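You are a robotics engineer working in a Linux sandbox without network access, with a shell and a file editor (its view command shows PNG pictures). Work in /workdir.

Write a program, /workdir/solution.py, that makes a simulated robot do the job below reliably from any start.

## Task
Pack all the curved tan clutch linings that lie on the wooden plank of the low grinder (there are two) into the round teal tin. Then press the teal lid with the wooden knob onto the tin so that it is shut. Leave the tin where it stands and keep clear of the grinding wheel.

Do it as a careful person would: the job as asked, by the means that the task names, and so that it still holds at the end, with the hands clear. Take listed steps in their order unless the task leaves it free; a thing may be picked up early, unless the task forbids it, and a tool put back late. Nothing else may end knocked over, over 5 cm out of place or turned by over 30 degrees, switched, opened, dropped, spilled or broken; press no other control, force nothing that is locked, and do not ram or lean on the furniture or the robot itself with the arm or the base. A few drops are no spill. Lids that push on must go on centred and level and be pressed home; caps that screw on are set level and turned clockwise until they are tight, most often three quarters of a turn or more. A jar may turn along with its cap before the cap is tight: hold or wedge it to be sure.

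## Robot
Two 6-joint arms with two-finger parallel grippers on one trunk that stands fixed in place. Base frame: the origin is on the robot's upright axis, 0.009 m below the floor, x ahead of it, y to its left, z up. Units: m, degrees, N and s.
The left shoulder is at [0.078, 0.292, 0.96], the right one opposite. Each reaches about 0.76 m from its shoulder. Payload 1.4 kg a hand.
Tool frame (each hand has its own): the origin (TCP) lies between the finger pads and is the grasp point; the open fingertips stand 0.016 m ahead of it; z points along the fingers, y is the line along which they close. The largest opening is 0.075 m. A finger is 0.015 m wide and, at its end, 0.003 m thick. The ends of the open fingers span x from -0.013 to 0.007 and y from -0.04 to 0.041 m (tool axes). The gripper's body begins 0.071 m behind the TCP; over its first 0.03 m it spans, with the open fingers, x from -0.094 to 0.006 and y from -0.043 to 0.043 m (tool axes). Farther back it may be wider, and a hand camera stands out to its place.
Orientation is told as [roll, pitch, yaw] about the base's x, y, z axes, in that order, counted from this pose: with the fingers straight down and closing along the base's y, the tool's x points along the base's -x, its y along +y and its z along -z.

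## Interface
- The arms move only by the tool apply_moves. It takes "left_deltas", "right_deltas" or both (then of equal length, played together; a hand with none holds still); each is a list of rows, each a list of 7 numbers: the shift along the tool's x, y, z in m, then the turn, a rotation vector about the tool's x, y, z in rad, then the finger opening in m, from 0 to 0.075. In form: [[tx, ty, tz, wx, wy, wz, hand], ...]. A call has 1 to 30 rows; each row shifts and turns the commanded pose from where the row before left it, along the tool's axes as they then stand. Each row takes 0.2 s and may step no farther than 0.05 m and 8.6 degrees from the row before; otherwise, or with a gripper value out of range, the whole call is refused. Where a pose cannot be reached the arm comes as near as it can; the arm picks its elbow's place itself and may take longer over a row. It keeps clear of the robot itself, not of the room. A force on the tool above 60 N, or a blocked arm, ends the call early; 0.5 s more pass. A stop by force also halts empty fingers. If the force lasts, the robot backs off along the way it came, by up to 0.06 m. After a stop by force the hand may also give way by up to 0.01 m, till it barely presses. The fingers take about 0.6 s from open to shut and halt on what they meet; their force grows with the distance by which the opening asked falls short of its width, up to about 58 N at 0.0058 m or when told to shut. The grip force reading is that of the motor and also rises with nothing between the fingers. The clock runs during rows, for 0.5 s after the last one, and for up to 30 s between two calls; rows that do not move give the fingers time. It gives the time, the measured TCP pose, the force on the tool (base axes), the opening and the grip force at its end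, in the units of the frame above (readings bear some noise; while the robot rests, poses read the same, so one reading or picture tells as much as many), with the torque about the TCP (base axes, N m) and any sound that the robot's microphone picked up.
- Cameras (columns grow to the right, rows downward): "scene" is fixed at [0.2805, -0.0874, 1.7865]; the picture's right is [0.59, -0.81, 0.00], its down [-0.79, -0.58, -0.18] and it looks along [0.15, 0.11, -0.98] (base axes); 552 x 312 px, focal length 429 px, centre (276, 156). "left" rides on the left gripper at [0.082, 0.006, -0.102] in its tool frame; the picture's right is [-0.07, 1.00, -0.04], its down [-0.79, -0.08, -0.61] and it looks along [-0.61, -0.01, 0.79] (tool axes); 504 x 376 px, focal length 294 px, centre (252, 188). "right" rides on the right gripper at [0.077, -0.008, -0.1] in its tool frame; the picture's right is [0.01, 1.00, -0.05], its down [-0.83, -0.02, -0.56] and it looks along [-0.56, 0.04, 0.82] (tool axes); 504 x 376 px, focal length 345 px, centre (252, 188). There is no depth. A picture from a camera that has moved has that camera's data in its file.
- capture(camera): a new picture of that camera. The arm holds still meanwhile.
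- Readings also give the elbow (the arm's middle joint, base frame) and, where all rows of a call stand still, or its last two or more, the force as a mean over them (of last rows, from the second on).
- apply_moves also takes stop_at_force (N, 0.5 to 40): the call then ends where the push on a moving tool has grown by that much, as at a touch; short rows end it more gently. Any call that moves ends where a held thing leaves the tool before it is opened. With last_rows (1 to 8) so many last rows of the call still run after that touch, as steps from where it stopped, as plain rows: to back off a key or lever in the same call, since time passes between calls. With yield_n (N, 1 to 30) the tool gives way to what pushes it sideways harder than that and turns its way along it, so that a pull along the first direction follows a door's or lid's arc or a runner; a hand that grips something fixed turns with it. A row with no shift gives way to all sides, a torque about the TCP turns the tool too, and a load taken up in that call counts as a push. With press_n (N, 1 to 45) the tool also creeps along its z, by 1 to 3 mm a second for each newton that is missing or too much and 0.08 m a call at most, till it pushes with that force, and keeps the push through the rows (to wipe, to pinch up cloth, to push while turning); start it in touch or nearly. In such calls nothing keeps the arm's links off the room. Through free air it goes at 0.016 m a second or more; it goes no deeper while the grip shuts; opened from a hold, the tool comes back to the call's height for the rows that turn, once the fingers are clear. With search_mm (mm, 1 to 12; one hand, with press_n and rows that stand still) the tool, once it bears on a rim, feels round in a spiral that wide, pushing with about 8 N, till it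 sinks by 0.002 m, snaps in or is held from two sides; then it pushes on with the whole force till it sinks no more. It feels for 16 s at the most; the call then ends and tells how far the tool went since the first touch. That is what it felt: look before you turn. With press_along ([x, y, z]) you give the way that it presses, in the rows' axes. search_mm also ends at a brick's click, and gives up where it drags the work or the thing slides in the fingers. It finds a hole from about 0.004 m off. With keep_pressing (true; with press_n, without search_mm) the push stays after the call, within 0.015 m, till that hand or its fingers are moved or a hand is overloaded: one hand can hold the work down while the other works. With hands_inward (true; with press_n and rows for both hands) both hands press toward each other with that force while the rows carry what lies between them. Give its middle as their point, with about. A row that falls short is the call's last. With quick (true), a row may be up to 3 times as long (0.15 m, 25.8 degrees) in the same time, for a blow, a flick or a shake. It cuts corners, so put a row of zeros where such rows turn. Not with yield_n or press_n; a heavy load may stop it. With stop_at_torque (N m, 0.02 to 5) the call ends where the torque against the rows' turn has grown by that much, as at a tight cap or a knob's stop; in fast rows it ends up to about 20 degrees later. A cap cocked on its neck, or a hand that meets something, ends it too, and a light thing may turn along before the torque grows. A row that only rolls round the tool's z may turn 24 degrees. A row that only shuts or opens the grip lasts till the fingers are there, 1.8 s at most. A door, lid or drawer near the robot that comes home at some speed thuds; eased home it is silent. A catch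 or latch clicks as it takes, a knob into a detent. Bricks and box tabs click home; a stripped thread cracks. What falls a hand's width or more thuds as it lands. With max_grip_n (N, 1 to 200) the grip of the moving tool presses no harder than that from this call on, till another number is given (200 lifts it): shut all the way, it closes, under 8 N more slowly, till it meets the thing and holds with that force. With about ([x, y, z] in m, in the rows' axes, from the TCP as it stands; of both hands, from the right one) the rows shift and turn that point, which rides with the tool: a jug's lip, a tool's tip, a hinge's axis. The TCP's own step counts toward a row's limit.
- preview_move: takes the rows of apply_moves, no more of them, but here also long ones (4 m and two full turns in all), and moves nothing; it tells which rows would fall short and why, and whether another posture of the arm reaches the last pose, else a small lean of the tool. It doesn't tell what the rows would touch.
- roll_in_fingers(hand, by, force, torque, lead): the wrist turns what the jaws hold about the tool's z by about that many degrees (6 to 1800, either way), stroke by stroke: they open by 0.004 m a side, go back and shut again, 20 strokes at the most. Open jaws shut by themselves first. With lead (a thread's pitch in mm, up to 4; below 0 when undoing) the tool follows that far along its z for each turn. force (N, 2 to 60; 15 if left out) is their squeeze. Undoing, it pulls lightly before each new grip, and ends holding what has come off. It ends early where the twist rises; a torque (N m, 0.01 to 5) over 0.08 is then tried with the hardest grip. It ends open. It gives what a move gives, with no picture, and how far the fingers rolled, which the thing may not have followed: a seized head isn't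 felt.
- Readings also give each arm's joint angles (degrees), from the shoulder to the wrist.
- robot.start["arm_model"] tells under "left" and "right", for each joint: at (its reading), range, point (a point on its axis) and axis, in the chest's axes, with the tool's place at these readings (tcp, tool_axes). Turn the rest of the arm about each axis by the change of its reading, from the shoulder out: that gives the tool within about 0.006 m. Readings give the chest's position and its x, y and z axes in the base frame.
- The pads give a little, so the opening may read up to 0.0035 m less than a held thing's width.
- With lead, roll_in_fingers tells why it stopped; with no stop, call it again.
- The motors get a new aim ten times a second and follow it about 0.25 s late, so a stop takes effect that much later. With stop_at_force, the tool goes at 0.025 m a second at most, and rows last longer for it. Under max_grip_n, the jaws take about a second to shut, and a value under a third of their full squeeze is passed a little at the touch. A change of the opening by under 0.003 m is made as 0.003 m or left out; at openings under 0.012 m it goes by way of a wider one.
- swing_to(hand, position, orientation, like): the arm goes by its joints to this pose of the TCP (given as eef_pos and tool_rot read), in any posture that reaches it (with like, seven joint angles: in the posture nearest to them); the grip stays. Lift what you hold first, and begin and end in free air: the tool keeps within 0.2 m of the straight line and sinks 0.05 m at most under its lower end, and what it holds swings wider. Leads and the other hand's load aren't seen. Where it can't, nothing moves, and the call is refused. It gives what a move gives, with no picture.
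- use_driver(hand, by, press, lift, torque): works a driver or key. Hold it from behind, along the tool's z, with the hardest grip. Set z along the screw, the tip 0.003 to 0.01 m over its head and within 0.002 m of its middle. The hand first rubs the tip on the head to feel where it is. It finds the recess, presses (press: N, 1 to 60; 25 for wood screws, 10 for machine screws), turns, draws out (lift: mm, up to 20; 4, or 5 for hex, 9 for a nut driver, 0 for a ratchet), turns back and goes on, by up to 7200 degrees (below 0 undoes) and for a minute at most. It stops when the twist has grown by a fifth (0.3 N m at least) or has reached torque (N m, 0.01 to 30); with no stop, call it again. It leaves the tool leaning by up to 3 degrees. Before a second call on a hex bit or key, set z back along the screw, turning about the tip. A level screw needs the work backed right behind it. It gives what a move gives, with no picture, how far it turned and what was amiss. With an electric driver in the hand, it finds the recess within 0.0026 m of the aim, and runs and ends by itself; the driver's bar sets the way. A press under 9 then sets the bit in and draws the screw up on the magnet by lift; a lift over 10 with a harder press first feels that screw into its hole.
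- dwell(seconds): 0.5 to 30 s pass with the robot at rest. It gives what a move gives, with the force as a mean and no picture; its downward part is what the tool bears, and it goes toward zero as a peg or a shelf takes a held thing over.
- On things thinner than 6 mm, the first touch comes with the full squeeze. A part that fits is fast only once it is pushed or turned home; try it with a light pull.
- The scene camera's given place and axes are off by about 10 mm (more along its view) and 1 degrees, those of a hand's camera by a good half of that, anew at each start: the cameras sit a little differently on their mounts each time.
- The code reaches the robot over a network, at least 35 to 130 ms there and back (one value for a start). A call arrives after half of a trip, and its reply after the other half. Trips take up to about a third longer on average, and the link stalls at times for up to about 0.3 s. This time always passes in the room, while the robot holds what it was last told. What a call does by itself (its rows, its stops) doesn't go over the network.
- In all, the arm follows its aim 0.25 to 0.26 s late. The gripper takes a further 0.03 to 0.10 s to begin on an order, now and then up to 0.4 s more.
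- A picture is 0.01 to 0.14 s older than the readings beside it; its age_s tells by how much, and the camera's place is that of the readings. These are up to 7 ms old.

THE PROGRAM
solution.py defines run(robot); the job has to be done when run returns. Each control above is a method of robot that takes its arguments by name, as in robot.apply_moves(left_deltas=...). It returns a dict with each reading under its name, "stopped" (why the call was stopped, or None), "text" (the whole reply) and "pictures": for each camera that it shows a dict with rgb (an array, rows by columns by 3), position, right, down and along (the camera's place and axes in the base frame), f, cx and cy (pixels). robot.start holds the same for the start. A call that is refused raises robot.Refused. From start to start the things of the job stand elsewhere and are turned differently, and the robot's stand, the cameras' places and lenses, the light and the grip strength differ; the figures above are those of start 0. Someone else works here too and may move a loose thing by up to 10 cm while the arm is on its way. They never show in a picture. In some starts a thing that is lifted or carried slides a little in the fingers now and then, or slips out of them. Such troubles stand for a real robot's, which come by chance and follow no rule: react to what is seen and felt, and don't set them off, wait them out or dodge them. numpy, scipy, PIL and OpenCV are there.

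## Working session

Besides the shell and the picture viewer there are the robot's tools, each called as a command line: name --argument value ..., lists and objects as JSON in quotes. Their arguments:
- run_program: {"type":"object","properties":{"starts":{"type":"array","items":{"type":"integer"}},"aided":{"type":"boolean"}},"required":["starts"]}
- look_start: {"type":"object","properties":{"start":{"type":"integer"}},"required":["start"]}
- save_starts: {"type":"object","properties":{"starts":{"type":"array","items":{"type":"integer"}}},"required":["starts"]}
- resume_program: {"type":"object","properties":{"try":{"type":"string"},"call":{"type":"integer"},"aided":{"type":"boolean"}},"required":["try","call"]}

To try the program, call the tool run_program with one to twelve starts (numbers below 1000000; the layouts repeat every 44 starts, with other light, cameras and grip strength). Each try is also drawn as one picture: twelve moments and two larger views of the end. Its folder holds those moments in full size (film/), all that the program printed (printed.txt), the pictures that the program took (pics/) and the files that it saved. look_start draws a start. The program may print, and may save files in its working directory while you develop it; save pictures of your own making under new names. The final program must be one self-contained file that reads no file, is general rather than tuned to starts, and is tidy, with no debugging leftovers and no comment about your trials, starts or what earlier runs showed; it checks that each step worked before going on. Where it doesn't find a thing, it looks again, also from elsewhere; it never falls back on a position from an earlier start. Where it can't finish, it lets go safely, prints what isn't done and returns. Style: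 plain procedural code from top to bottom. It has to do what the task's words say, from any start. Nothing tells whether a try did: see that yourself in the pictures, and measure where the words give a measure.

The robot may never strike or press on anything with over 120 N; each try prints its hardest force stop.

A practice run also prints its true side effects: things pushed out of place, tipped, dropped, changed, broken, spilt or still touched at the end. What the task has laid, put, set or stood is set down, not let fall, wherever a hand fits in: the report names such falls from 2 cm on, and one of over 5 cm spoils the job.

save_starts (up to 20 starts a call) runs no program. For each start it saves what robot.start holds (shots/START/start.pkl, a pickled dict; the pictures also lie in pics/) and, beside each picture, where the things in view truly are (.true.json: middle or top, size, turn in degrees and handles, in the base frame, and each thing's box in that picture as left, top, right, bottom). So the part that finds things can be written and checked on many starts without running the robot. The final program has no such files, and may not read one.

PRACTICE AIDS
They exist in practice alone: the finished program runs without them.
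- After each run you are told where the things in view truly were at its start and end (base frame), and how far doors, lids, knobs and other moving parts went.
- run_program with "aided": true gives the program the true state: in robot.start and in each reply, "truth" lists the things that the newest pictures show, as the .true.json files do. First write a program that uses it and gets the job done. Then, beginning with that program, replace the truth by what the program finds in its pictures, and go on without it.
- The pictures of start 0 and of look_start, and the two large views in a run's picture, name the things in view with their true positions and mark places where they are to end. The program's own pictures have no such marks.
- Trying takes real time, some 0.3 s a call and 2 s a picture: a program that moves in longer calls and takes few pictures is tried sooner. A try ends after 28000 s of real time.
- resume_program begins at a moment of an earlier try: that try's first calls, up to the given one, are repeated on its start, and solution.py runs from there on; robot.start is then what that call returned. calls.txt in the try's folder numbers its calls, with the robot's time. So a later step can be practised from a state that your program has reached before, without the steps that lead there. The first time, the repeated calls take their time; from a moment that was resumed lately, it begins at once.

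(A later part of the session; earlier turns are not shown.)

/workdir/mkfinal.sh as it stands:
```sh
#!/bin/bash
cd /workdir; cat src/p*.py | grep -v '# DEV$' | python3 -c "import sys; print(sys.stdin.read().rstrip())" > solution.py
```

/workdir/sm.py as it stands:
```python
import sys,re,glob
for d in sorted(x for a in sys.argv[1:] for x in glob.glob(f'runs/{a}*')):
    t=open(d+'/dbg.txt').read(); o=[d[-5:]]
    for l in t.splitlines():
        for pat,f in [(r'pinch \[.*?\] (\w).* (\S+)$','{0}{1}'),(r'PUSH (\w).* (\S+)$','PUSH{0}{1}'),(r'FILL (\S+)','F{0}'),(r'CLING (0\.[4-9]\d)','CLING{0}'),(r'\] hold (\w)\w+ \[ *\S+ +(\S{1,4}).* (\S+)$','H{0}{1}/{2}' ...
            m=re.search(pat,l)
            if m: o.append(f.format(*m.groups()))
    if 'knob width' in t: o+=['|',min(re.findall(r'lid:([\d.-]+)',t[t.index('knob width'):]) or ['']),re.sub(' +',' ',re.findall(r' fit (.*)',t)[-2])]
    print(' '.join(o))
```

run_program --starts '[22027,22028,22029,22030,22031,22032,22033,22034,22035,22036,22037,22039]'

```text
start 22027: the program ran to its end; ended at 233 s after 109 calls; force stops 0; side effects: none; picture: runs/060_start22027/film.png
truly, at the start (base frame, m): clutch lining middle [0.53, -0.033, 0.561], turned -121.0 degrees; packing tin middle [0.488, 0.039, 0.579], turned -84.0 degrees; clutch lining middle [0.436, -0.02, 0.561], turned -65.0 degrees; low grinder wheel middle [0.672, -0.219, 0.68], turned to -0.0 degrees (shut 0.0, open 360.0); lid middle [0.593, 0.091, 0.576], turned -84.0 degrees; low grinder switch middle [0.633, -0.264, 0.592], turned to -12.0 degrees (shut -12.0, open 12.0)
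truly, at the end (base frame, m): clutch lining middle [0.495, 0.04, 0.57], turned -177.0 degrees; packing tin middle [0.489, 0.039, 0.579], turned -84.0 degrees; clutch lining middle [0.488, 0.038, 0.565], turned -134.0 degrees; lid middle [0.489, 0.039, 0.612], turned -84.0 degrees; low grinder wheel middle [0.672, -0.219, 0.68], turned to -0.0 degrees (shut 0.0, open 360.0); fan rotor middle [0.194, -0.473, 0.54], turned to 0.0 degrees (shut 0.0, open 360.0); low grinder switch middle [0.633, -0.264, 0.592], turned to -12.0 degrees (shut -12.0, open 12.0)
truly, parts that move: low grinder wheel turns from 0 (shut) to 360 (open) degrees: -0 at the start, -0 to -0 on the way, -0 at the end; low grinder switch turns from -12 (shut) to 12 (open) degrees: -12 at the start, -12 to -12 on the way, -12 at the end; fan rotor turns from 0 (shut) to 360 (open) degrees: 0 at the start, 0 to 0 on the way, 0 at the end
Both linings are in the tin and its lid is pressed home.

start 22028: the program ran to its end; ended at 180 s after 93 calls; force stops 0; side effects: none; picture: runs/060_start22028/film.png
truly, at the start (base frame, m): clutch lining middle [0.547, -0.042, 0.552], turned 15.0 degrees; packing tin middle [0.526, 0.051, 0.57], turned -84.0 degrees; clutch lining middle [0.469, 0.005, 0.552], turned -64.0 degrees; low grinder wheel middle [0.71, -0.207, 0.67], turned to -0.0 degrees (shut 0.0, open 360.0); lid middle [0.632, 0.102, 0.567], turned -84.0 degrees
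truly, at the end (base frame, m): packing tin middle [0.529, 0.051, 0.57], turned -84.0 degrees; fan rotor middle [0.231, -0.46, 0.531], turned to 0.0 degrees (shut 0.0, open 360.0); lid middle [0.529, 0.051, 0.603], turned -85.0 degrees; low grinder wheel middle [0.71, -0.207, 0.67], turned to -0.0 degrees (shut 0.0, open 360.0)
truly, parts that move: low grinder wheel turns from 0 (shut) to 360 (open) degrees: -0 at the start, -0 to -0 on the way, -0 at the end; fan rotor turns from 0 (shut) to 360 (open) degrees: 0 at the start, 0 to 0 on the way, 0 at the end; low grinder switch turns from -12 (shut) to 12 (open) degrees: -12 at the start, -12 to -12 on the way, -12 at the end
Both linings are in the tin and its lid is pressed home.

start 22029: the program ran to its end; ended at 183 s after 92 calls; force stops 0; side effects: none; picture: runs/060_start22029/film.png
truly, at the start (base frame, m): clutch lining middle [0.46, -0.145, 0.553], turned 149.0 degrees; packing tin middle [0.472, -0.017, 0.572], turned -96.0 degrees; clutch lining middle [0.396, -0.044, 0.553], turned -83.0 degrees; low grinder wheel middle [0.597, -0.308, 0.672], turned to -0.0 degrees (shut 0.0, open 360.0); lid middle [0.586, 0.011, 0.568], turned -96.0 degrees; low grinder switch middle [0.549, -0.344, 0.584], turned to -12.0 degrees (shut -12.0, open 12.0)
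truly, at the end (base frame, m): packing tin middle [0.47, -0.015, 0.572], turned -96.0 degrees; clutch lining middle [0.482, -0.03, 0.557], turned -148.0 degrees; low grinder wheel middle [0.597, -0.308, 0.672], turned to -0.0 degrees (shut 0.0, open 360.0); low grinder switch middle [0.549, -0.344, 0.584], turned to -12.0 degrees (shut -12.0, open 12.0); lid middle [0.47, -0.015, 0.605], turned -95.0 degrees
truly, parts that move: low grinder wheel turns from 0 (shut) to 360 (open) degrees: -0 at the start, -0 to -0 on the way, -0 at the end; low grinder switch turns from -12 (shut) to 12 (open) degrees: -12 at the start, -12 to -12 on the way, -12 at the end
Both linings are in the tin and its lid is pressed home.

start 22030: the program ran to its end; ended at 190 s after 89 calls; force stops 0; side effects: none; picture: runs/060_start22030/film.png
truly, at the start (base frame, m): clutch lining middle [0.528, -0.025, 0.565], turned 155.0 degrees; packing tin middle [0.521, 0.072, 0.584], turned -89.0 degrees; clutch lining middle [0.458, 0.028, 0.565], turned -66.0 degrees; fan rotor middle [0.186, -0.414, 0.544], turned to 0.0 degrees (shut 0.0, open 360.0); lid middle [0.63, 0.115, 0.581], turned -89.0 degrees
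truly, at the end (base frame, m): clutch lining middle [0.527, 0.069, 0.574], turned 151.0 degrees; packing tin middle [0.522, 0.073, 0.584], turned -88.0 degrees; lid middle [0.522, 0.073, 0.617], turned -89.0 degrees; fan rotor middle [0.186, -0.414, 0.544], turned to 0.0 degrees (shut 0.0, open 360.0); low grinder wheel middle [0.683, -0.2, 0.684], turned to -0.0 degrees (shut 0.0, open 360.0); low grinder switch middle [0.64, -0.242, 0.596], turned to -12.0 degrees (shut -12.0, open 12.0)
truly, parts that move: fan rotor turns from 0 (shut) to 360 (open) degrees: 0 at the start, 0 to 0 on the way, 0 at the end; low grinder wheel turns from 0 (shut) to 360 (open) degrees: -0 at the start, -0 to -0 on the way, -0 at the end; low grinder switch turns from -12 (shut) to 12 (open) degrees: -12 at the start, -12 to -12 on the way, -12 at the end
Both linings are in the tin and its lid is pressed home.

start 22031: the program ran to its end; ended at 200 s after 98 calls; force stops 0; side effects: none; picture: runs/060_start22031/film.png
truly, at the start (base frame, m): clutch lining middle [0.53, -0.162, 0.566], turned -75.0 degrees; packing tin middle [0.544, -0.063, 0.585], turned -95.0 degrees; clutch lining middle [0.476, -0.092, 0.566], turned -78.0 degrees; low grinder wheel middle [0.674, -0.352, 0.685], turned to -0.0 degrees (shut 0.0, open 360.0); low grinder switch middle [0.626, -0.389, 0.597], turned to -12.0 degrees (shut -12.0, open 12.0); lid middle [0.657, -0.033, 0.582], turned -95.0 degrees
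truly, at the end (base frame, m): packing tin middle [0.539, -0.066, 0.585], turned -95.0 degrees; low grinder wheel middle [0.674, -0.352, 0.685], turned to -0.0 degrees (shut 0.0, open 360.0); lid middle [0.539, -0.066, 0.618], turned -96.0 degrees; low grinder switch middle [0.626, -0.389, 0.597], turned to -12.0 degrees (shut -12.0, open 12.0); fan rotor middle [0.155, -0.508, 0.545], turned to 0.0 degrees (shut 0.0, open 360.0)
truly, parts that move: low grinder wheel turns from 0 (shut) to 360 (open) degrees: -0 at the start, -0 to -0 on the way, -0 at the end; low grinder switch turns from -12 (shut) to 12 (open) degrees: -12 at the start, -12 to -12 on the way, -12 at the end; fan rotor turns from 0 (shut) to 360 (open) degrees: 0 at the start, 0 to 0 on the way, 0 at the end
Both linings are in the tin and its lid is pressed home.

start 22032: the program ran to its end; ended at 187 s after 90 calls; force stops 0; side effects: none; picture: runs/060_start22032/film.png
truly, at the start (base frame, m): clutch lining middle [0.568, -0.077, 0.558], turned 9.0 degrees; packing tin middle [0.558, 0.0, 0.577], turned -91.0 degrees; clutch lining middle [0.492, -0.032, 0.558], turned -77.0 degrees; low grinder wheel middle [0.712, -0.278, 0.677], turned to -0.0 degrees (shut 0.0, open 360.0); lid middle [0.669, 0.039, 0.573], turned -91.0 degrees; low grinder switch middle [0.667, -0.318, 0.589], turned to -12.0 degrees (shut -12.0, open 12.0); fan rotor middle [0.208, -0.475, 0.537], turned to 0.0 degrees (shut 0.0, open 360.0)
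truly, at the end (base frame, m): packing tin middle [0.559, 0.0, 0.577], turned -91.0 degrees; fan rotor middle [0.208, -0.475, 0.537], turned to 0.0 degrees (shut 0.0, open 360.0); low grinder wheel middle [0.712, -0.278, 0.677], turned to -0.0 degrees (shut 0.0, open 360.0); low grinder switch middle [0.667, -0.318, 0.589], turned to -12.0 degrees (shut -12.0, open 12.0)
truly, parts that move: low grinder wheel turns from 0 (shut) to 360 (open) degrees: -0 at the start, -0 to -0 on the way, -0 at the end; low grinder switch turns from -12 (shut) to 12 (open) degrees: -12 at the start, -12 to -12 on the way, -12 at the end; fan rotor turns from 0 (shut) to 360 (open) degrees: 0 at the start, 0 to 0 on the way, 0 at the end
Both linings are in the tin and its lid is pressed home.

start 22033: the program ran to its end; ended at 205 s after 106 calls; force stops 0; side effects: none; picture: runs/060_start22033/film.png
truly, at the start (base frame, m): clutch lining middle [0.523, -0.086, 0.55], turned 104.0 degrees; packing tin middle [0.509, 0.031, 0.569], turned -87.0 degrees; clutch lining middle [0.445, -0.007, 0.55], turned -69.0 degrees; low grinder wheel middle [0.68, -0.237, 0.669], turned to -0.0 degrees (shut 0.0, open 360.0); lid middle [0.617, 0.076, 0.565], turned -87.0 degrees
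truly, at the end (base frame, m): packing tin middle [0.509, 0.031, 0.569], turned -87.0 degrees; low grinder wheel middle [0.68, -0.237, 0.669], turned to -0.0 degrees (shut 0.0, open 360.0); low grinder switch middle [0.638, -0.28, 0.581], turned to -12.0 degrees (shut -12.0, open 12.0); fan rotor middle [0.189, -0.465, 0.529], turned to 0.0 degrees (shut 0.0, open 360.0); lid middle [0.509, 0.031, 0.602], turned -88.0 degrees
truly, parts that move: low grinder wheel turns from 0 (shut) to 360 (open) degrees: -0 at the start, -0 to -0 on the way, -0 at the end; fan rotor turns from 0 (shut) to 360 (open) degrees: 0 at the start, 0 to 0 on the way, 0 at the end; low grinder switch turns from -12 (shut) to 12 (open) degrees: -12 at the start, -12 to -12 on the way, -12 at the end
Both linings are in the tin and its lid is pressed home.

start 22034: the program ran to its end; ended at 191 s after 97 calls; force stops 0; side effects: none; picture: runs/060_start22034/film.png
truly, at the start (base frame, m): clutch lining middle [0.577, -0.039, 0.547], turned 7.0 degrees; packing tin middle [0.548, 0.034, 0.566], turned -84.0 degrees; clutch lining middle [0.49, -0.012, 0.547], turned -64.0 degrees; lid middle [0.653, 0.085, 0.563], turned -84.0 degrees; low grinder wheel middle [0.73, -0.225, 0.666], turned to -0.0 degrees (shut 0.0, open 360.0)
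truly, at the end (base frame, m): packing tin middle [0.547, 0.035, 0.566], turned -85.0 degrees; fan rotor middle [0.25, -0.476, 0.526], turned to 0.0 degrees (shut 0.0, open 360.0); lid middle [0.547, 0.035, 0.599], turned -85.0 degrees
truly, parts that move: low grinder wheel turns from 0 (shut) to 360 (open) degrees: -0 at the start, -0 to -0 on the way, -0 at the end; fan rotor turns from 0 (shut) to 360 (open) degrees: 0 at the start, 0 to 0 on the way, 0 at the end; low grinder switch turns from -12 (shut) to 12 (open) degrees: -12 at the start, -12 to -12 on the way, -12 at the end
Both linings are in the tin and its lid is pressed home.

start 22035: the program ran to its end; ended at 209 s after 104 calls; force stops 0; side effects: none; picture: runs/060_start22035/film.png
truly, at the start (base frame, m): clutch lining middle [0.461, -0.162, 0.562], turned -85.0 degrees; packing tin middle [0.47, -0.053, 0.58], turned -95.0 degrees; clutch lining middle [0.4, -0.086, 0.562], turned -74.0 degrees; low grinder wheel middle [0.602, -0.341, 0.68], turned to -0.0 degrees (shut 0.0, open 360.0); low grinder switch middle [0.555, -0.378, 0.592], turned to -12.0 degrees (shut -12.0, open 12.0); lid middle [0.583, -0.022, 0.577], turned -95.0 degrees
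truly, at the end (base frame, m): packing tin middle [0.47, -0.053, 0.58], turned -95.0 degrees; low grinder wheel middle [0.602, -0.341, 0.68], turned to -0.0 degrees (shut 0.0, open 360.0); low grinder switch middle [0.555, -0.378, 0.592], turned to -12.0 degrees (shut -12.0, open 12.0); lid middle [0.47, -0.053, 0.613], turned -96.0 degrees
truly, parts that move: low grinder wheel turns from 0 (shut) to 360 (open) degrees: -0 at the start, -0 to -0 on the way, -0 at the end; low grinder switch turns from -12 (shut) to 12 (open) degrees: -12 at the start, -12 to -12 on the way, -12 at the end
Both linings are in the tin and its lid is pressed home.

start 22036: the program ran to its end; ended at 203 s after 98 calls; force stops 0; side effects: none; picture: runs/060_start22036/film.png
truly, at the start (base frame, m): clutch lining middle [0.498, -0.057, 0.564], turned 0.0 degrees; packing tin middle [0.471, 0.018, 0.583], turned -93.0 degrees; clutch lining middle [0.404, -0.028, 0.564], turned -79.0 degrees; low grinder wheel middle [0.614, -0.264, 0.683], turned to -0.0 degrees (shut 0.0, open 360.0); low grinder switch middle [0.568, -0.303, 0.595], turned to -12.0 degrees (shut -12.0, open 12.0); lid middle [0.583, 0.053, 0.579], turned -93.0 degrees
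truly, at the end (base frame, m): clutch lining middle [0.486, 0.016, 0.57], turned 34.0 degrees; packing tin middle [0.473, 0.021, 0.583], turned -93.0 degrees; low grinder wheel middle [0.614, -0.264, 0.683], turned to -0.0 degrees (shut 0.0, open 360.0); low grinder switch middle [0.568, -0.303, 0.595], turned to -12.0 degrees (shut -12.0, open 12.0); lid middle [0.473, 0.021, 0.616], turned -93.0 degrees; fan rotor middle [0.103, -0.443, 0.543], turned to 0.0 degrees (shut 0.0, open 360.0)
truly, parts that move: low grinder wheel turns from 0 (shut) to 360 (open) degrees: -0 at the start, -0 to -0 on the way, -0 at the end; low grinder switch turns from -12 (shut) to 12 (open) degrees: -12 at the start, -12 to -12 on the way, -12 at the end; fan rotor turns from 0 (shut) to 360 (open) degrees: 0 at the start, 0 to 0 on the way, 0 at the end
Both linings are in the tin and its lid is pressed home.

start 22037: the program ran to its end; ended at 206 s after 100 calls; force stops 0; side effects: none; picture: runs/060_start22037/film.png
truly, at the start (base frame, m): clutch lining middle [0.532, -0.097, 0.553], turned -173.0 degrees; packing tin middle [0.531, 0.005, 0.572], turned -95.0 degrees; clutch lining middle [0.469, -0.039, 0.553], turned -70.0 degrees; low grinder wheel middle [0.663, -0.284, 0.672], turned to -0.0 degrees (shut 0.0, open 360.0); low grinder switch middle [0.615, -0.32, 0.584], turned to -12.0 degrees (shut -12.0, open 12.0)
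truly, at the end (base frame, m): packing tin middle [0.531, 0.006, 0.572], turned -95.0 degrees; low grinder wheel middle [0.663, -0.284, 0.672], turned to -0.0 degrees (shut 0.0, open 360.0); low grinder switch middle [0.615, -0.32, 0.584], turned to -12.0 degrees (shut -12.0, open 12.0); lid middle [0.531, 0.006, 0.605], turned -95.0 degrees
truly, parts that move: low grinder wheel turns from 0 (shut) to 360 (open) degrees: -0 at the start, -0 to -0 on the way, -0 at the end; low grinder switch turns from -12 (shut) to 12 (open) degrees: -12 at the start, -12 to -12 on the way, -12 at the end; fan rotor turns from 0 (shut) to 360 (open) degrees: 0 at the start, 0 to 0 on the way, 0 at the end
Both linings are in the tin and its lid is pressed home.

start 22039: the program ran to its end; ended at 237 s after 115 calls; force stops 0; side effects: none; picture: runs/060_start22039/film.png
truly, at the start (base frame, m): clutch lining middle [0.48, -0.143, 0.564], turned 97.0 degrees; packing tin middle [0.483, -0.037, 0.582], turned -91.0 degrees; clutch lining middle [0.419, -0.096, 0.564], turned -82.0 degrees; low grinder wheel middle [0.634, -0.316, 0.682], turned to -0.0 degrees (shut 0.0, open 360.0); lid middle [0.593, 0.001, 0.579], turned -91.0 degrees
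truly, at the end (base frame, m): packing tin middle [0.482, -0.038, 0.582], turned -91.0 degrees; low grinder wheel middle [0.634, -0.316, 0.682], turned to -0.0 degrees (shut 0.0, open 360.0); low grinder switch middle [0.589, -0.356, 0.594], turned to -12.0 degrees (shut -12.0, open 12.0); lid middle [0.482, -0.038, 0.615], turned -91.0 degrees
truly, parts that move: low grinder wheel turns from 0 (shut) to 360 (open) degrees: -0 at the start, -0 to -0 on the way, -0 at the end; low grinder switch turns from -12 (shut) to 12 (open) degrees: -12 at the start, -12 to -12 on the way, -12 at the end; fan rotor turns from 0 (shut) to 360 (open) degrees: 0 at the start, 0 to 0 on the way, 0 at the end
Both linings are in the tin and its lid is pressed home.
```

```bash
cd /workdir && python3 sm.py 060
```

```text
22027 r0.90 F0.23 r-0.08 PUSHr0.34 r0.08 F0.35 Hl0.67/1.62 S snap | 0.59 [ 1.1 4.6 -12.4] tilt [ 0.8 -0.5]
22028 r0.70 F0.23 r1.04 F0.34 Hl0.81/1.45 S snap | 0.85 [ 0.3 0.3 -11.7] tilt [0.1 0.1]
22029 r0.88 F0.23 r1.12 F0.26 Hl0.82/1.47 S snap | 0.56 [ 0.7 1. -11.1] tilt [ 0.2 -1.5]
22030 l0.82 F0.23 l0.99 F0.18 Hl0.72/1.60 S snap | 0.79 [ 1.3 0.4 -11.1] tilt [-0.1 0.1]
22031 r0.79 F0.23 r0.37 F0.37 Hr0.91/0.00 S snap | 0.48 [ 3.1 -1.7 -8.7] tilt [-2.4 -0.5]
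22032 r0.81 F0.21 r0.93 F0.25 Hl1.02/1.07 S snap | 0.68 [ 0.2 -0.6 -8.5] tilt [-0.1 -0.3]
22033 r0.77 F0.22 l-0.35 PUSHr0.55 l0.52 F0.38 Hl0.85/1.40 S snap | 0.55 [ 0.3 0.8 -11.4] tilt [ 0.2 -0.5]
22034 r0.71 F0.23 r0.66 F0.34 Hl0.87/1.20 S snap | 0.56 [ 0.3 2.1 -11.6] tilt [ 0.8 -0.8]
22035 r0.88 F0.23 r-0.09 PUSHr0.64 r0.58 F0.27 Hl0.90/1.37 S snap | 0.63 [ 0.6 -0.1 -11.8] tilt [0.4 0.1]
22036 r0.83 F0.24 r0.46 F0.45 Hl0.77/1.55 S snap | 0.72 [ 0.3 0.4 -12.4] tilt [ 0. -0.4]
22037 r0.78 F0.23 r0.89 F0.30 Hl0.88/1.22 S snap | 0.52 [ 0.1 0.2 -10.7] tilt [ 0.5 -0.5]
22039 r0.82 F0.24 r0.17 PUSHr0.72 r0.56 F0.28 Hl0.87/1.35 S snap | 0.79 [ 1. 0.2 -9.5] tilt [ 0.1 -0. ]
```

```bash
cd /workdir && ./mkfinal.sh && python3 lint.py; wc solution.py; grep -n -i "debug\|DEV\|pickle\|open(\|peek\|trial\|start [0-9]" solution.py | grep -v deviation; sed -n 1,290p solution.py
```

```text
unused top ['run']
unused attrs ['turn']
long [] lines 1535 triple blank False
[]
 1535  9512 73570 solution.py
"""Pack the two clutch linings into the teal tin and press its lid on.

The arms' readings are some degrees off, so every hand picture is matched against the outlines
of the tin, the lid and the blue ring on the grinding wheel. A Kalman filter turns these matches
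into the things' places and the arms' joint errors. Every pose and path is planned against a
solid model of the grinder, the tin, the lid and the other arm. Lengths are in m, angles in rad.
"""
from contextlib import suppress
from types import SimpleNamespace as Record

import cv2
import numpy as np
from numpy.linalg import inv, norm
from scipy.linalg import block_diag
from scipy.ndimage import uniform_filter1d
from scipy.spatial.distance import cdist
from scipy.spatial.transform import Rotation

X, Y, UP = np.eye(3)
RANDOM = np.random.default_rng(0)
NO_LOAD = np.zeros((0, 4))
ROUGH_HAND = np.array([[-0.02, 0, -0.04, 0.07], [0, 0, -0.13, 0.11]])  # two balls round a whole hand
JOINTS = [0, 1, 3, 4, 5, 6]
OPEN = 0.075
TRUNK_RADIUS = 0.17

TIN_RADIUS, TIN_HEIGHT = 0.0477, 0.05
LID_RADIUS, LID_HEIGHT, KNOB_HEIGHT = 0.0501, 0.044, 0.039
LID_HOME = -0.014  # height of the shut lid's lower edge over the tin's rim
LID_WEIGHT = 0.9  # N
LID_STROKE = [(0.013, 0.006, 0.1), (0.004, 0.006, 0.1),  # height, distance short of the tin's axis, and tilt
              (-0.001, 0.006, 0.1), (-0.003, 0.002, 0.1), (-0.005, -0.003, 0.09),
              (-0.008, -0.002, 0.04), (-0.011, -0.001, 0)]
LID_PROFILE = np.array([[50.1, 0.5], [50.1, 15.5], [49.3, 17.3], [46.5, 20], [43, 21.2], [35, 22.3],
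                        [22, 23.4], [8, 24]]) / 1000  # radius and height, from skirt to knob
LINING_RADIUS, LINING_HALF_ARC, LINING_WIDTH, LINING_HEIGHT = 0.054, 0.61, 0.02, 0.013
LINING_BOX = np.array([[-0.031, -0.01, -0.03], [0.031, 0.01, LINING_HEIGHT]])
HUB = np.array([0, 0, 0.125])  # grinder frame: origin on the plank under the wheel, x to the motor
GRINDER_PARTS = [(0.1, -0.013, 0.013), (0.04, -0.02, 0), (0.018, -0.04, 0), (0.01, -0.048, 0),
                 (0.1, 0.06, 0.45)]  # radius and extent along the shaft: wheel, flange, nut, shaft, motor
PLANK_LOW, PLANK_HIGH = np.array([-0.195, -0.09, -0.05]), np.array([0.6, 0.17, 0])
PLANK_END = np.array([-0.11, 0.03, 0])  # middle of the plank's free part
MARGINS = {"grinder": (0.006, 0.013), "tin": (-0.004, 0.005), "lid": (-0.004, 0.005),
           "lining": (-0.003, 0.004)}  # the gaps that count as none and as ample
PICTURE_ERROR = np.array([0.0005, 0.0005, 0.007, 0.015, 0.015, 0.015])  # of one outline: across, in scale, in turn
FRICTION = np.radians([0.2, 0.75, 0.5, 0.45, 0.37, 0.33])  # how far each joint trails its command
DEAD_BAND = np.array([1.2, 2, 2, 4, 3, 5]) / 1000  # joint moves too small to be worth a change of lead
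STIFFNESS = np.array([80, 80, 80, 11, 10, 10])  # N m for each rad by which a command leads its joint
FINGER_OUTLINE = np.array([[6, 55.5, -36], [6, 45.4, -11.3], [6, 40.7, 16], [6, 38.2, 16],
                           [-7.2, 38.2, 16.7], [-44.1, 38.2, -35.5]]) / 1000  # open, tool frame


class Stuck(Exception):
    """The job cannot be carried on."""


# ---------------------------------------------------------------- geometry

def unit(v):
    return v / (norm(v, axis=-1, keepdims=True) + 1e-12)


def along(amounts, axis):
    return np.multiply.outer(amounts, axis)


def xyz(x, y, z):
    return np.stack(np.broadcast_arrays(x, y, z), -1)


def polar(radius, angle, height):
    return xyz(radius * np.cos(angle), radius * np.sin(angle), height)


def frame(shift=(0, 0, 0), turn=(0, 0, 0)):
    """One or many 4x4 poses from shifts and rotation vectors."""
    shift, turn = np.broadcast_arrays(shift, turn)
    pose = np.tile(np.eye(4), (shift.size // 3, 1, 1))
    pose[:, :3, :3] = Rotation.from_rotvec(turn.astype(float).reshape(-1, 3)).as_matrix()
    pose[:, :3, 3] = shift.reshape(-1, 3)
    return pose.reshape(shift.shape[:-1] + (4, 4))


def carry(pose, points):
    return points @ np.swapaxes(pose[..., :3, :3], -1, -2) + pose[..., None, :3, 3]


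def turn_of(pose):
    return Rotation.from_matrix(pose[..., :3, :3]).as_rotvec()


def steps_between(poses):
    """Shifts and rotation vectors from each pose to the next."""
    steps = inv(poses[:-1]) @ poses[1:]
    return steps[:, :3, 3], turn_of(steps)


def subdivide(corners, counts):
    parts = [np.linspace(a, b, n, endpoint=False) for a, b, n in zip(corners, corners[1:], counts)]
    return np.vstack(parts + [corners[-1]])


def slopes(function, x):
    return (function(x + 1e-5 * np.eye(len(x))) - function(x)).T / 1e-5


def scatter(count, low, high):
    return RANDOM.uniform(low, high, (count, len(low)))


def search(score, candidates, spread, rounds=7, shrink=0.65, at_once=500):
    """Climb from the best candidates by ever smaller random steps. Gives the winner and its score."""
    for step in range(rounds + 1):
        batches = np.array_split(candidates, 1 + len(candidates) // at_once)
        scores = np.concatenate([score(batch) for batch in batches])
        best = candidates[np.argsort(-scores)[:max(3, int(24 * shrink ** (1.6 * step)))]]
        children = np.repeat(best, 240 // len(best), 0)
        candidates = np.vstack([best, children + RANDOM.normal(size=children.shape) * spread * shrink ** step])
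    return best[0], scores.max()


# ---------------------------------------------------------------- arms

def read_pose(reply, hand):
    pose = frame(reply[hand + "_eef_pos"])
    turn = Rotation.from_euler("xyz", reply[hand + "_tool_rot"], degrees=True)
    pose[:3, :3] = turn.as_matrix() @ np.diag([-1, 1, -1])
    return pose


def read_camera(picture):
    axes = np.column_stack([picture["right"], picture["down"], picture["along"]])
    return frame(picture["position"], turn_of(axes))


def links(arm, q):
    """How each link is displaced from the model's posture at the joint angles q."""
    poses = [np.eye(4)]
    for i, (point, axis) in enumerate(zip(arm.point, arm.axis)):
        poses.append(poses[-1] @ frame(point, along(q[..., i] - arm.at[i], axis)) @ frame(-point))
    return poses[1:]


def forward(arm, q):
    return links(arm, q)[-1] @ arm.tool


def inverse(arm, pose):
    """Joint angles for tool poses, and the length of reach that is left over."""
    x, y, z = pose[..., :3, 0], pose[..., :3, 1], pose[..., :3, 2]
    wrist = pose[..., :3, 3] + pose[..., :3, :3] @ arm.wrist - arm.point[0]
    heading = np.arctan2(wrist[..., 1], wrist[..., 0])
    out, side = polar(1, heading, 0), polar(1, heading + np.pi / 2, 0)
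    lean = np.arcsin(np.clip((z * side).sum(-1), -1, 1))
    pitch = np.arctan2(z[..., 2], (z * out).sum(-1))
    hinge = np.cross(polar(np.cos(pitch), heading, np.sin(pitch)), side)
    roll = np.arctan2((y * hinge).sum(-1), -(x * hinge).sum(-1))
    upper, fore, last = arm.lengths
    shoulder = arm.point[1] - arm.point[0]
    ahead = norm(wrist[..., :2], axis=-1) - norm(shoulder[:2]) - last * np.cos(pitch)
    above = wrist[..., 2] - shoulder[2] - last * np.sin(pitch)
    span = np.hypot(ahead, above)
    bend = np.arccos(np.clip((span ** 2 - upper ** 2 - fore ** 2) / (2 * upper * fore), -1, 1))
    rise = np.arctan2(above, ahead) + np.arctan2(fore * np.sin(bend), upper + fore * np.cos(bend))
    angles = np.stack([heading, rise, bend, pitch - rise + bend, lean, roll], -1)
    return angles * arm.sign + arm.zero, upper + fore - span


def lead_for(arm, force):
    """By how much the joints' commands must lead for the hand to exert this upward force."""
    return force * slopes(lambda q: forward(arm, q)[..., 2, 3], arm.q) / STIFFNESS


def read_arm(start, hand):
    model = {key: np.array(value, float) for key, value in start["arm_model"][hand].items()}
    chest = np.array(start["chest position"])
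    point = model["point"][JOINTS] + chest
    tool = frame(model["tcp"] + chest, turn_of(model["tool_axes"].T))
    wrist = point[5] + tool[:3, 2] * ((point[4] - point[5]) @ tool[:3, 2])
    arm = Record(hand=hand, point=point, axis=unit(model["axis"][JOINTS]), tool=tool, sign=1, zero=0,
                 at=np.radians(model["at"][JOINTS]), limits=np.radians(model["range"][JOINTS]).T,
                 wrist=carry(inv(tool), wrist)[0],
                 lengths=norm(np.diff([*point[1:4], wrist], axis=0), axis=1),
                 width=start[hand + "_width"], grip=OPEN,
                 load=NO_LOAD, lift=0, source=None, misses=0, postures=[], slots=[], doubt=0.03, grey=(0.02, 0.08),
                 lead=np.array([-FRICTION, FRICTION]), rising=np.zeros(6, int))
    angles = inverse(arm, forward(arm, np.array([arm.at, arm.at + 0.05])))[0]
    arm.sign = np.sign(angles[1] - angles[0])
    arm.zero = arm.at - arm.sign * angles[0]
    arm.q = arm.aim = inverse(arm, read_pose(start, hand))[0]
    picture = start["pictures"][hand]
    arm.mount = inv(read_pose(start, hand)) @ read_camera(picture)
    arm.field = np.array([picture["cx"], picture["cy"]]) / picture["f"]
    return arm


def hand_balls(arm, width):
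    """Balls (x, y, z, radius) in the tool frame that stand for the gripper and its camera."""
    balls = []
    levels = [-0.064, -0.053, -0.04, -0.025, -0.011, 0.016]
    for z in np.r_[np.linspace(0.015, -0.04, 11), -0.047, -0.054, -0.063]:
        back = np.interp(z, levels, [-0.093, -0.093, -0.059, -0.039, -0.027, -0.007])
        thick = np.interp(z, levels, [0.025, 0.023, 0.018, 0.012, 0.006, 0.002])
        outer = [(x, thick) for x in np.linspace(back, 0.005, 2 + int(-back / 0.016))]
        for x, y in outer + [(back, 0.001), (0.005, 0.001)]:
            balls += [[x, side * (width / 2 + y), z, 0.001] for side in (-1, 1)]
    balls += [[x, y, -0.078, 0.009] for x in np.linspace(-0.086, -0.002, 5) for y in np.linspace(-0.035, 0.035, 5)]
    balls += [[-0.044, 0, z, 0.031] for z in np.linspace(-0.105, -0.18, 4)] + [[-0.084, 0, -0.097, 0.014]]
    camera = arm.mount[:3, 3] - 0.014 * arm.mount[:3, 2]
    balls += [[*point, 0.007] for point in np.linspace([-0.01, 0, -0.118], camera, 6, endpoint=False)]
    return np.array(balls + [[*camera, 0.021]])


def body(arm, q, balls):
    """Centres and radii of the forearm's balls and of the given ones that ride on the tool."""
    poses = links(arm, q)
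    wrist = carry(arm.tool, arm.wrist)[0]
    motor = unit(arm.point[4] - wrist)
    housing = np.array([wrist + 0.045 * motor, wrist + 0.07 * motor, (arm.point[3] + wrist) / 2 + 0.02 * motor])
    centres = [carry(poses[2], np.linspace(arm.point[2], arm.point[3], 6)), carry(poses[3], housing),
               carry(poses[5] @ arm.tool, balls[:, :3])]
    return np.concatenate(centres, -2), np.r_[[0.046] * 6, [0.04] * 3, balls[:, 3]]


# ---------------------------------------------------------------- what is known

def add_unknowns(w, blend, shift, spread):
    """Add six numbers to the filter: a blend of earlier ones plus an uncertain shift."""
    size = len(w.x)
    grow = np.vstack([np.eye(size), blend])
    w.x, w.cov = grow @ w.x, grow @ w.cov @ grow.T
    slot = np.arange(size, size + 6)
    w.x[slot] += shift
    w.cov[slot, slot] += np.square(spread)
    return slot


def error_blend(w, arm, q):
    """Joint errors at a posture as a blend of those at pictured postures, and how far they may differ."""
    postures = np.array(arm.postures + [q])
    apart = cdist(postures, postures)
    kinship = 0.045 ** 2 + 0.012 ** 2 * np.exp(-apart / 1.5) + 0.0005 ** 2 * np.eye(len(apart))
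    weights = np.linalg.solve(kinship[:-1, :-1], kinship[:-1, -1])
    blend = np.zeros((6, len(w.x)))
    for slot, weight in zip(arm.slots, weights):
        blend[range(6), slot] = weight
    return blend, np.sqrt(kinship[-1, -1] - weights @ kinship[:-1, -1])


def note_posture(w, arm):
    if not arm.postures or norm(arm.q - arm.postures[-1]) > 0.001:
        blend, spread = error_blend(w, arm, arm.q)
        arm.slots.append(add_unknowns(w, blend, 0, spread))
        arm.postures.append(arm.q)


def joint_error(w, arm, q):
    return error_blend(w, arm, q)[0] @ w.x


def true_joints(w, arm):
    return arm.q + joint_error(w, arm, arm.q)


def tool_pose(w, arm):
    return forward(arm, true_joints(w, arm))


def camera_pose(view, x):
    return forward(view.arm, view.q + x[..., view.slot]) @ view.arm.mount


def thing_pose(w, name, x=None):
    x = w.x if x is None else x
    thing = w.things[name]
    pose = frame(x[..., thing.slot[:3]], x[..., thing.slot[3:]])
    if thing.holder:
        arm = thing.holder
        return forward(arm, arm.q + x @ error_blend(w, arm, arm.q)[0].T) @ thing.anchor @ pose
    return pose


def place_of(w, name):
    return thing_pose(w, name)[:3, 3]


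def eye_height(w, camera):
    """How far a camera is above the plank."""
    return camera[..., 2, 3] - (place_of(w, "grinder")[2] if "grinder" in w.things else 0)
```

run_program --starts '[22040,22041,22042,22043,26400,26401,26402,26403,26404,26405,26406,26407]'

```text
start 22040: the program ran to its end; ended at 198 s after 89 calls; force stops 0; side effects: none; picture: runs/061_start22040/film.png
truly, at the start (base frame, m): clutch lining middle [0.485, -0.041, 0.562], turned -14.0 degrees; packing tin middle [0.466, 0.048, 0.58], turned -91.0 degrees; clutch lining middle [0.408, -0.013, 0.562], turned -78.0 degrees; low grinder wheel middle [0.617, -0.231, 0.68], turned to -0.0 degrees (shut 0.0, open 360.0); low grinder switch middle [0.572, -0.271, 0.593], turned to -12.0 degrees (shut -12.0, open 12.0); lid middle [0.577, 0.086, 0.577], turned -91.0 degrees
truly, at the end (base frame, m): clutch lining middle [0.459, 0.051, 0.57], turned -63.0 degrees; packing tin middle [0.466, 0.048, 0.58], turned -91.0 degrees; clutch lining middle [0.463, 0.047, 0.566], turned 30.0 degrees; low grinder wheel middle [0.617, -0.231, 0.68], turned to -0.0 degrees (shut 0.0, open 360.0); low grinder switch middle [0.572, -0.271, 0.593], turned to -12.0 degrees (shut -12.0, open 12.0); lid middle [0.466, 0.048, 0.613], turned -92.0 degrees; fan rotor middle [0.111, -0.423, 0.541], turned to 0.0 degrees (shut 0.0, open 360.0)
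truly, parts that move: low grinder wheel turns from 0 (shut) to 360 (open) degrees: -0 at the start, -0 to -0 on the way, -0 at the end; low grinder switch turns from -12 (shut) to 12 (open) degrees: -12 at the start, -12 to -12 on the way, -12 at the end; fan rotor turns from 0 (shut) to 360 (open) degrees: 0 at the start, 0 to 0 on the way, 0 at the end
Both linings are in the tin and its lid is pressed home.

start 22041: the program ran to its end; ended at 176 s after 88 calls; force stops 0; side effects: none; picture: runs/061_start22041/film.png
truly, at the start (base frame, m): clutch lining middle [0.552, -0.072, 0.565], turned -157.0 degrees; packing tin middle [0.544, 0.014, 0.584], turned -89.0 degrees; clutch lining middle [0.482, -0.027, 0.565], turned -69.0 degrees; low grinder wheel middle [0.703, -0.261, 0.684], turned to -0.0 degrees (shut 0.0, open 360.0); lid middle [0.653, 0.055, 0.581], turned -89.0 degrees; low grinder switch middle [0.659, -0.302, 0.596], turned to -12.0 degrees (shut -12.0, open 12.0)
truly, at the end (base frame, m): packing tin middle [0.543, 0.014, 0.584], turned -90.0 degrees; low grinder wheel middle [0.703, -0.261, 0.684], turned to -0.0 degrees (shut 0.0, open 360.0); fan rotor middle [0.203, -0.468, 0.544], turned to 0.0 degrees (shut 0.0, open 360.0); low grinder switch middle [0.659, -0.302, 0.596], turned to -12.0 degrees (shut -12.0, open 12.0); lid middle [0.543, 0.014, 0.617], turned -90.0 degrees
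truly, parts that move: low grinder wheel turns from 0 (shut) to 360 (open) degrees: -0 at the start, -0 to -0 on the way, -0 at the end; low grinder switch turns from -12 (shut) to 12 (open) degrees: -12 at the start, -12 to -12 on the way, -12 at the end; fan rotor turns from 0 (shut) to 360 (open) degrees: 0 at the start, 0 to 0 on the way, 0 at the end
Both linings are in the tin and its lid is pressed home.

start 22042: the program ran to its end; ended at 190 s after 99 calls; force stops 0; side effects: none; picture: runs/061_start22042/film.png
truly, at the start (base frame, m): clutch lining middle [0.543, -0.092, 0.557], turned -47.0 degrees; packing tin middle [0.549, 0.003, 0.576], turned -91.0 degrees; clutch lining middle [0.486, -0.036, 0.557], turned -71.0 degrees; low grinder wheel middle [0.702, -0.274, 0.676], turned to -0.0 degrees (shut 0.0, open 360.0); low grinder switch middle [0.657, -0.315, 0.588], turned to -12.0 degrees (shut -12.0, open 12.0); lid middle [0.659, 0.042, 0.573], turned -91.0 degrees
truly, at the end (base frame, m): packing tin middle [0.548, 0.004, 0.576], turned -91.0 degrees; low grinder wheel middle [0.702, -0.274, 0.676], turned to -0.0 degrees (shut 0.0, open 360.0); low grinder switch middle [0.657, -0.315, 0.588], turned to -12.0 degrees (shut -12.0, open 12.0); lid middle [0.548, 0.004, 0.609], turned -92.0 degrees
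truly, parts that move: low grinder wheel turns from 0 (shut) to 360 (open) degrees: -0 at the start, -0 to -0 on the way, -0 at the end; low grinder switch turns from -12 (shut) to 12 (open) degrees: -12 at the start, -12 to -12 on the way, -12 at the end
Both linings are in the tin and its lid is pressed home.

start 22043: the program ran to its end; ended at 196 s after 93 calls; force stops 0; side effects: none; picture: runs/061_start22043/film.png
truly, at the start (base frame, m): clutch lining middle [0.496, -0.075, 0.556], turned -40.0 degrees; packing tin middle [0.493, 0.036, 0.575], turned -93.0 degrees; clutch lining middle [0.428, -0.011, 0.556], turned -76.0 degrees; low grinder wheel middle [0.633, -0.248, 0.675], turned to -0.0 degrees (shut 0.0, open 360.0); low grinder switch middle [0.587, -0.286, 0.587], turned to -12.0 degrees (shut -12.0, open 12.0); lid middle [0.605, 0.07, 0.572], turned -93.0 degrees
truly, at the end (base frame, m): clutch lining middle [0.487, 0.036, 0.565], turned -8.0 degrees; packing tin middle [0.492, 0.036, 0.575], turned -93.0 degrees; low grinder wheel middle [0.633, -0.248, 0.675], turned to -0.0 degrees (shut 0.0, open 360.0); low grinder switch middle [0.587, -0.286, 0.587], turned to -12.0 degrees (shut -12.0, open 12.0); lid middle [0.492, 0.036, 0.608], turned -94.0 degrees; fan rotor middle [0.121, -0.422, 0.535], turned to 0.0 degrees (shut 0.0, open 360.0)
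truly, parts that move: low grinder wheel turns from 0 (shut) to 360 (open) degrees: -0 at the start, -0 to -0 on the way, -0 at the end; low grinder switch turns from -12 (shut) to 12 (open) degrees: -12 at the start, -12 to -12 on the way, -12 at the end; fan rotor turns from 0 (shut) to 360 (open) degrees: 0 at the start, 0 to 0 on the way, 0 at the end
Both linings are in the tin and its lid is pressed home.

start 26400: the program ran to its end; ended at 225 s after 112 calls; force stops 0; side effects: none; picture: runs/061_start26400/film.png
truly, at the start (base frame, m): clutch lining middle [0.567, -0.068, 0.565], turned 173.0 degrees; packing tin middle [0.525, 0.007, 0.584], turned -90.0 degrees; clutch lining middle [0.464, -0.039, 0.565], turned -73.0 degrees; lid middle [0.634, 0.048, 0.581], turned -90.0 degrees; low grinder wheel middle [0.682, -0.268, 0.684], turned to -0.0 degrees (shut 0.0, open 360.0)
truly, at the end (base frame, m): packing tin middle [0.522, 0.008, 0.584], turned -91.0 degrees; low grinder wheel middle [0.682, -0.268, 0.684], turned to -0.0 degrees (shut 0.0, open 360.0); fan rotor middle [0.181, -0.473, 0.544], turned to 0.0 degrees (shut 0.0, open 360.0); low grinder switch middle [0.638, -0.309, 0.596], turned to -12.0 degrees (shut -12.0, open 12.0); lid middle [0.522, 0.008, 0.617], turned -91.0 degrees
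truly, parts that move: low grinder wheel turns from 0 (shut) to 360 (open) degrees: -0 at the start, -0 to -0 on the way, -0 at the end; fan rotor turns from 0 (shut) to 360 (open) degrees: 0 at the start, 0 to 0 on the way, 0 at the end; low grinder switch turns from -12 (shut) to 12 (open) degrees: -12 at the start, -12 to -12 on the way, -12 at the end
Both linings are in the tin and its lid is pressed home.

start 26401: the program ran to its end; ended at 208 s after 100 calls; force stops 0; side effects: none; picture: runs/061_start26401/film.png
truly, at the start (base frame, m): clutch lining middle [0.512, -0.124, 0.565], turned -15.0 degrees; packing tin middle [0.516, -0.014, 0.583], turned -94.0 degrees; clutch lining middle [0.449, -0.065, 0.565], turned -82.0 degrees; low grinder wheel middle [0.653, -0.3, 0.683], turned to -0.0 degrees (shut 0.0, open 360.0); low grinder switch middle [0.607, -0.338, 0.595], turned to -12.0 degrees (shut -12.0, open 12.0); lid middle [0.628, 0.018, 0.58], turned -94.0 degrees
truly, at the end (base frame, m): clutch lining middle [0.511, -0.037, 0.572], turned 4.0 degrees; packing tin middle [0.516, -0.014, 0.583], turned -94.0 degrees; low grinder wheel middle [0.653, -0.3, 0.683], turned to -0.0 degrees (shut 0.0, open 360.0); low grinder switch middle [0.607, -0.338, 0.595], turned to -12.0 degrees (shut -12.0, open 12.0); lid middle [0.516, -0.014, 0.616], turned -95.0 degrees
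truly, parts that move: low grinder wheel turns from 0 (shut) to 360 (open) degrees: -0 at the start, -0 to -0 on the way, -0 at the end; low grinder switch turns from -12 (shut) to 12 (open) degrees: -12 at the start, -12 to -12 on the way, -12 at the end; fan rotor turns from 0 (shut) to 360 (open) degrees: 0 at the start, 0 to 0 on the way, 0 at the end
Both linings are in the tin and its lid is pressed home.

start 26402: the program ran to its end; ended at 186 s after 94 calls; force stops 0; side effects: none; picture: runs/061_start26402/film.png
truly, at the start (base frame, m): clutch lining middle [0.483, -0.01, 0.557], turned -168.0 degrees; packing tin middle [0.473, 0.089, 0.575], turned -87.0 degrees; clutch lining middle [0.412, 0.041, 0.557], turned -73.0 degrees; lid middle [0.581, 0.135, 0.572], turned -87.0 degrees; low grinder wheel middle [0.644, -0.178, 0.675], turned to -0.0 degrees (shut 0.0, open 360.0)
truly, at the end (base frame, m): clutch lining middle [0.48, 0.091, 0.565], turned -147.0 degrees; packing tin middle [0.473, 0.087, 0.575], turned -87.0 degrees; clutch lining middle [0.47, 0.089, 0.561], turned -140.0 degrees; low grinder wheel middle [0.644, -0.178, 0.675], turned to -0.0 degrees (shut 0.0, open 360.0); lid middle [0.473, 0.087, 0.608], turned -88.0 degrees; low grinder switch middle [0.603, -0.221, 0.587], turned to -12.0 degrees (shut -12.0, open 12.0); fan rotor middle [0.154, -0.408, 0.535], turned to 0.0 degrees (shut 0.0, open 360.0)
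truly, parts that move: low grinder wheel turns from 0 (shut) to 360 (open) degrees: -0 at the start, -0 to -0 on the way, -0 at the end; low grinder switch turns from -12 (shut) to 12 (open) degrees: -12 at the start, -12 to -12 on the way, -12 at the end; fan rotor turns from 0 (shut) to 360 (open) degrees: 0 at the start, 0 to 0 on the way, 0 at the end
Both linings are in the tin and its lid is pressed home.

start 26403: the program ran to its end; ended at 204 s after 100 calls; force stops 0; side effects: none; picture: runs/061_start26403/film.png
truly, at the start (base frame, m): clutch lining middle [0.492, -0.089, 0.555], turned 138.0 degrees; packing tin middle [0.481, 0.023, 0.574], turned -91.0 degrees; clutch lining middle [0.422, -0.033, 0.555], turned -59.0 degrees; low grinder wheel middle [0.634, -0.255, 0.674], turned to -0.0 degrees (shut 0.0, open 360.0); low grinder switch middle [0.59, -0.295, 0.586], turned to -12.0 degrees (shut -12.0, open 12.0); lid middle [0.591, 0.062, 0.57], turned -91.0 degrees
truly, at the end (base frame, m): clutch lining middle [0.485, 0.025, 0.564], turned -153.0 degrees; packing tin middle [0.481, 0.022, 0.574], turned -91.0 degrees; clutch lining middle [0.487, 0.017, 0.559], turned -49.0 degrees; low grinder wheel middle [0.634, -0.255, 0.674], turned to -0.0 degrees (shut 0.0, open 360.0); low grinder switch middle [0.59, -0.295, 0.586], turned to -12.0 degrees (shut -12.0, open 12.0); lid middle [0.481, 0.022, 0.607], turned -92.0 degrees; fan rotor middle [0.13, -0.452, 0.534], turned to 0.0 degrees (shut 0.0, open 360.0)
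truly, parts that move: low grinder wheel turns from 0 (shut) to 360 (open) degrees: -0 at the start, -0 to -0 on the way, -0 at the end; low grinder switch turns from -12 (shut) to 12 (open) degrees: -12 at the start, -12 to -12 on the way, -12 at the end; fan rotor turns from 0 (shut) to 360 (open) degrees: 0 at the start, 0 to 0 on the way, 0 at the end
Both linings are in the tin and its lid is pressed home.

start 26404: the program ran to its end; ended at 189 s after 97 calls; force stops 0; side effects: none; picture: runs/061_start26404/film.png
truly, at the start (base frame, m): clutch lining middle [0.535, -0.154, 0.554], turned 105.0 degrees; packing tin middle [0.558, -0.04, 0.573], turned -96.0 degrees; clutch lining middle [0.48, -0.071, 0.554], turned -86.0 degrees; low grinder wheel middle [0.685, -0.331, 0.673], turned to -0.0 degrees (shut 0.0, open 360.0)
truly, at the end (base frame, m): packing tin middle [0.558, -0.041, 0.573], turned -96.0 degrees; low grinder wheel middle [0.685, -0.331, 0.673], turned to -0.0 degrees (shut 0.0, open 360.0); low grinder switch middle [0.637, -0.367, 0.585], turned to -12.0 degrees (shut -12.0, open 12.0); fan rotor middle [0.165, -0.481, 0.533], turned to 0.0 degrees (shut 0.0, open 360.0); lid middle [0.558, -0.041, 0.606], turned -102.0 degrees
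truly, parts that move: low grinder wheel turns from 0 (shut) to 360 (open) degrees: -0 at the start, -0 to -0 on the way, -0 at the end; fan rotor turns from 0 (shut) to 360 (open) degrees: 0 at the start, 0 to 0 on the way, 0 at the end; low grinder switch turns from -12 (shut) to 12 (open) degrees: -12 at the start, -12 to -12 on the way, -12 at the end
Both linings are in the tin and its lid is pressed home.

start 26405: the program ran to its end; ended at 193 s after 96 calls; force stops 0; side effects: none; picture: runs/061_start26405/film.png
truly, at the start (base frame, m): clutch lining middle [0.551, -0.124, 0.566], turned -23.0 degrees; packing tin middle [0.551, -0.031, 0.584], turned -92.0 degrees; clutch lining middle [0.482, -0.064, 0.566], turned -71.0 degrees; low grinder wheel middle [0.699, -0.311, 0.684], turned to -0.0 degrees (shut 0.0, open 360.0); low grinder switch middle [0.654, -0.351, 0.596], turned to -12.0 degrees (shut -12.0, open 12.0); lid middle [0.662, 0.006, 0.581], turned -92.0 degrees
truly, at the end (base frame, m): packing tin middle [0.552, -0.031, 0.584], turned -91.0 degrees; low grinder wheel middle [0.699, -0.311, 0.684], turned to -0.0 degrees (shut 0.0, open 360.0); low grinder switch middle [0.654, -0.351, 0.596], turned to -12.0 degrees (shut -12.0, open 12.0); lid middle [0.552, -0.031, 0.617], turned -92.0 degrees; fan rotor middle [0.192, -0.5, 0.544], turned to 0.0 degrees (shut 0.0, open 360.0)
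truly, parts that move: low grinder wheel turns from 0 (shut) to 360 (open) degrees: -0 at the start, -0 to -0 on the way, -0 at the end; low grinder switch turns from -12 (shut) to 12 (open) degrees: -12 at the start, -12 to -12 on the way, -12 at the end; fan rotor turns from 0 (shut) to 360 (open) degrees: 0 at the start, 0 to 0 on the way, 0 at the end
Both linings are in the tin and its lid is pressed home.

start 26406: the program ran to its end; ended at 189 s after 91 calls; force stops 0; side effects: none; picture: runs/061_start26406/film.png
truly, at the start (base frame, m): clutch lining middle [0.571, -0.055, 0.559], turned 28.0 degrees; packing tin middle [0.54, 0.037, 0.577], turned -83.0 degrees; clutch lining middle [0.48, -0.023, 0.559], turned -74.0 degrees; lid middle [0.645, 0.089, 0.574], turned -83.0 degrees; low grinder wheel middle [0.728, -0.219, 0.677], turned to -0.0 degrees (shut 0.0, open 360.0)
truly, at the end (base frame, m): packing tin middle [0.538, 0.038, 0.577], turned -83.0 degrees; fan rotor middle [0.253, -0.479, 0.538], turned to 0.0 degrees (shut 0.0, open 360.0); lid middle [0.538, 0.038, 0.61], turned -83.0 degrees
truly, parts that move: low grinder wheel turns from 0 (shut) to 360 (open) degrees: -0 at the start, -0 to -0 on the way, -0 at the end; fan rotor turns from 0 (shut) to 360 (open) degrees: 0 at the start, 0 to 0 on the way, 0 at the end; low grinder switch turns from -12 (shut) to 12 (open) degrees: -12 at the start, -12 to -12 on the way, -12 at the end
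Both linings are in the tin and its lid is pressed home.

start 26407: the program ran to its end; ended at 193 s after 101 calls; force stops 0; side effects: none; picture: runs/061_start26407/film.png
truly, at the start (base frame, m): clutch lining middle [0.504, -0.12, 0.555], turned -151.0 degrees; packing tin middle [0.526, -0.03, 0.573], turned -94.0 degrees; clutch lining middle [0.449, -0.061, 0.555], turned -85.0 degrees; low grinder wheel middle [0.662, -0.317, 0.673], turned to -0.0 degrees (shut 0.0, open 360.0); low grinder switch middle [0.615, -0.354, 0.585], turned to -12.0 degrees (shut -12.0, open 12.0)
truly, at the end (base frame, m): packing tin middle [0.523, -0.027, 0.573], turned -93.0 degrees; low grinder wheel middle [0.662, -0.317, 0.673], turned to -0.0 degrees (shut 0.0, open 360.0); low grinder switch middle [0.615, -0.354, 0.585], turned to -12.0 degrees (shut -12.0, open 12.0); lid middle [0.523, -0.027, 0.606], turned -94.0 degrees
truly, parts that move: low grinder wheel turns from 0 (shut) to 360 (open) degrees: -0 at the start, -0 to -0 on the way, -0 at the end; low grinder switch turns from -12 (shut) to 12 (open) degrees: -12 at the start, -12 to -12 on the way, -12 at the end; fan rotor turns from 0 (shut) to 360 (open) degrees: 0 at the start, 0 to 0 on the way, 0 at the end
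Both linings are in the tin and its lid is pressed home.
```

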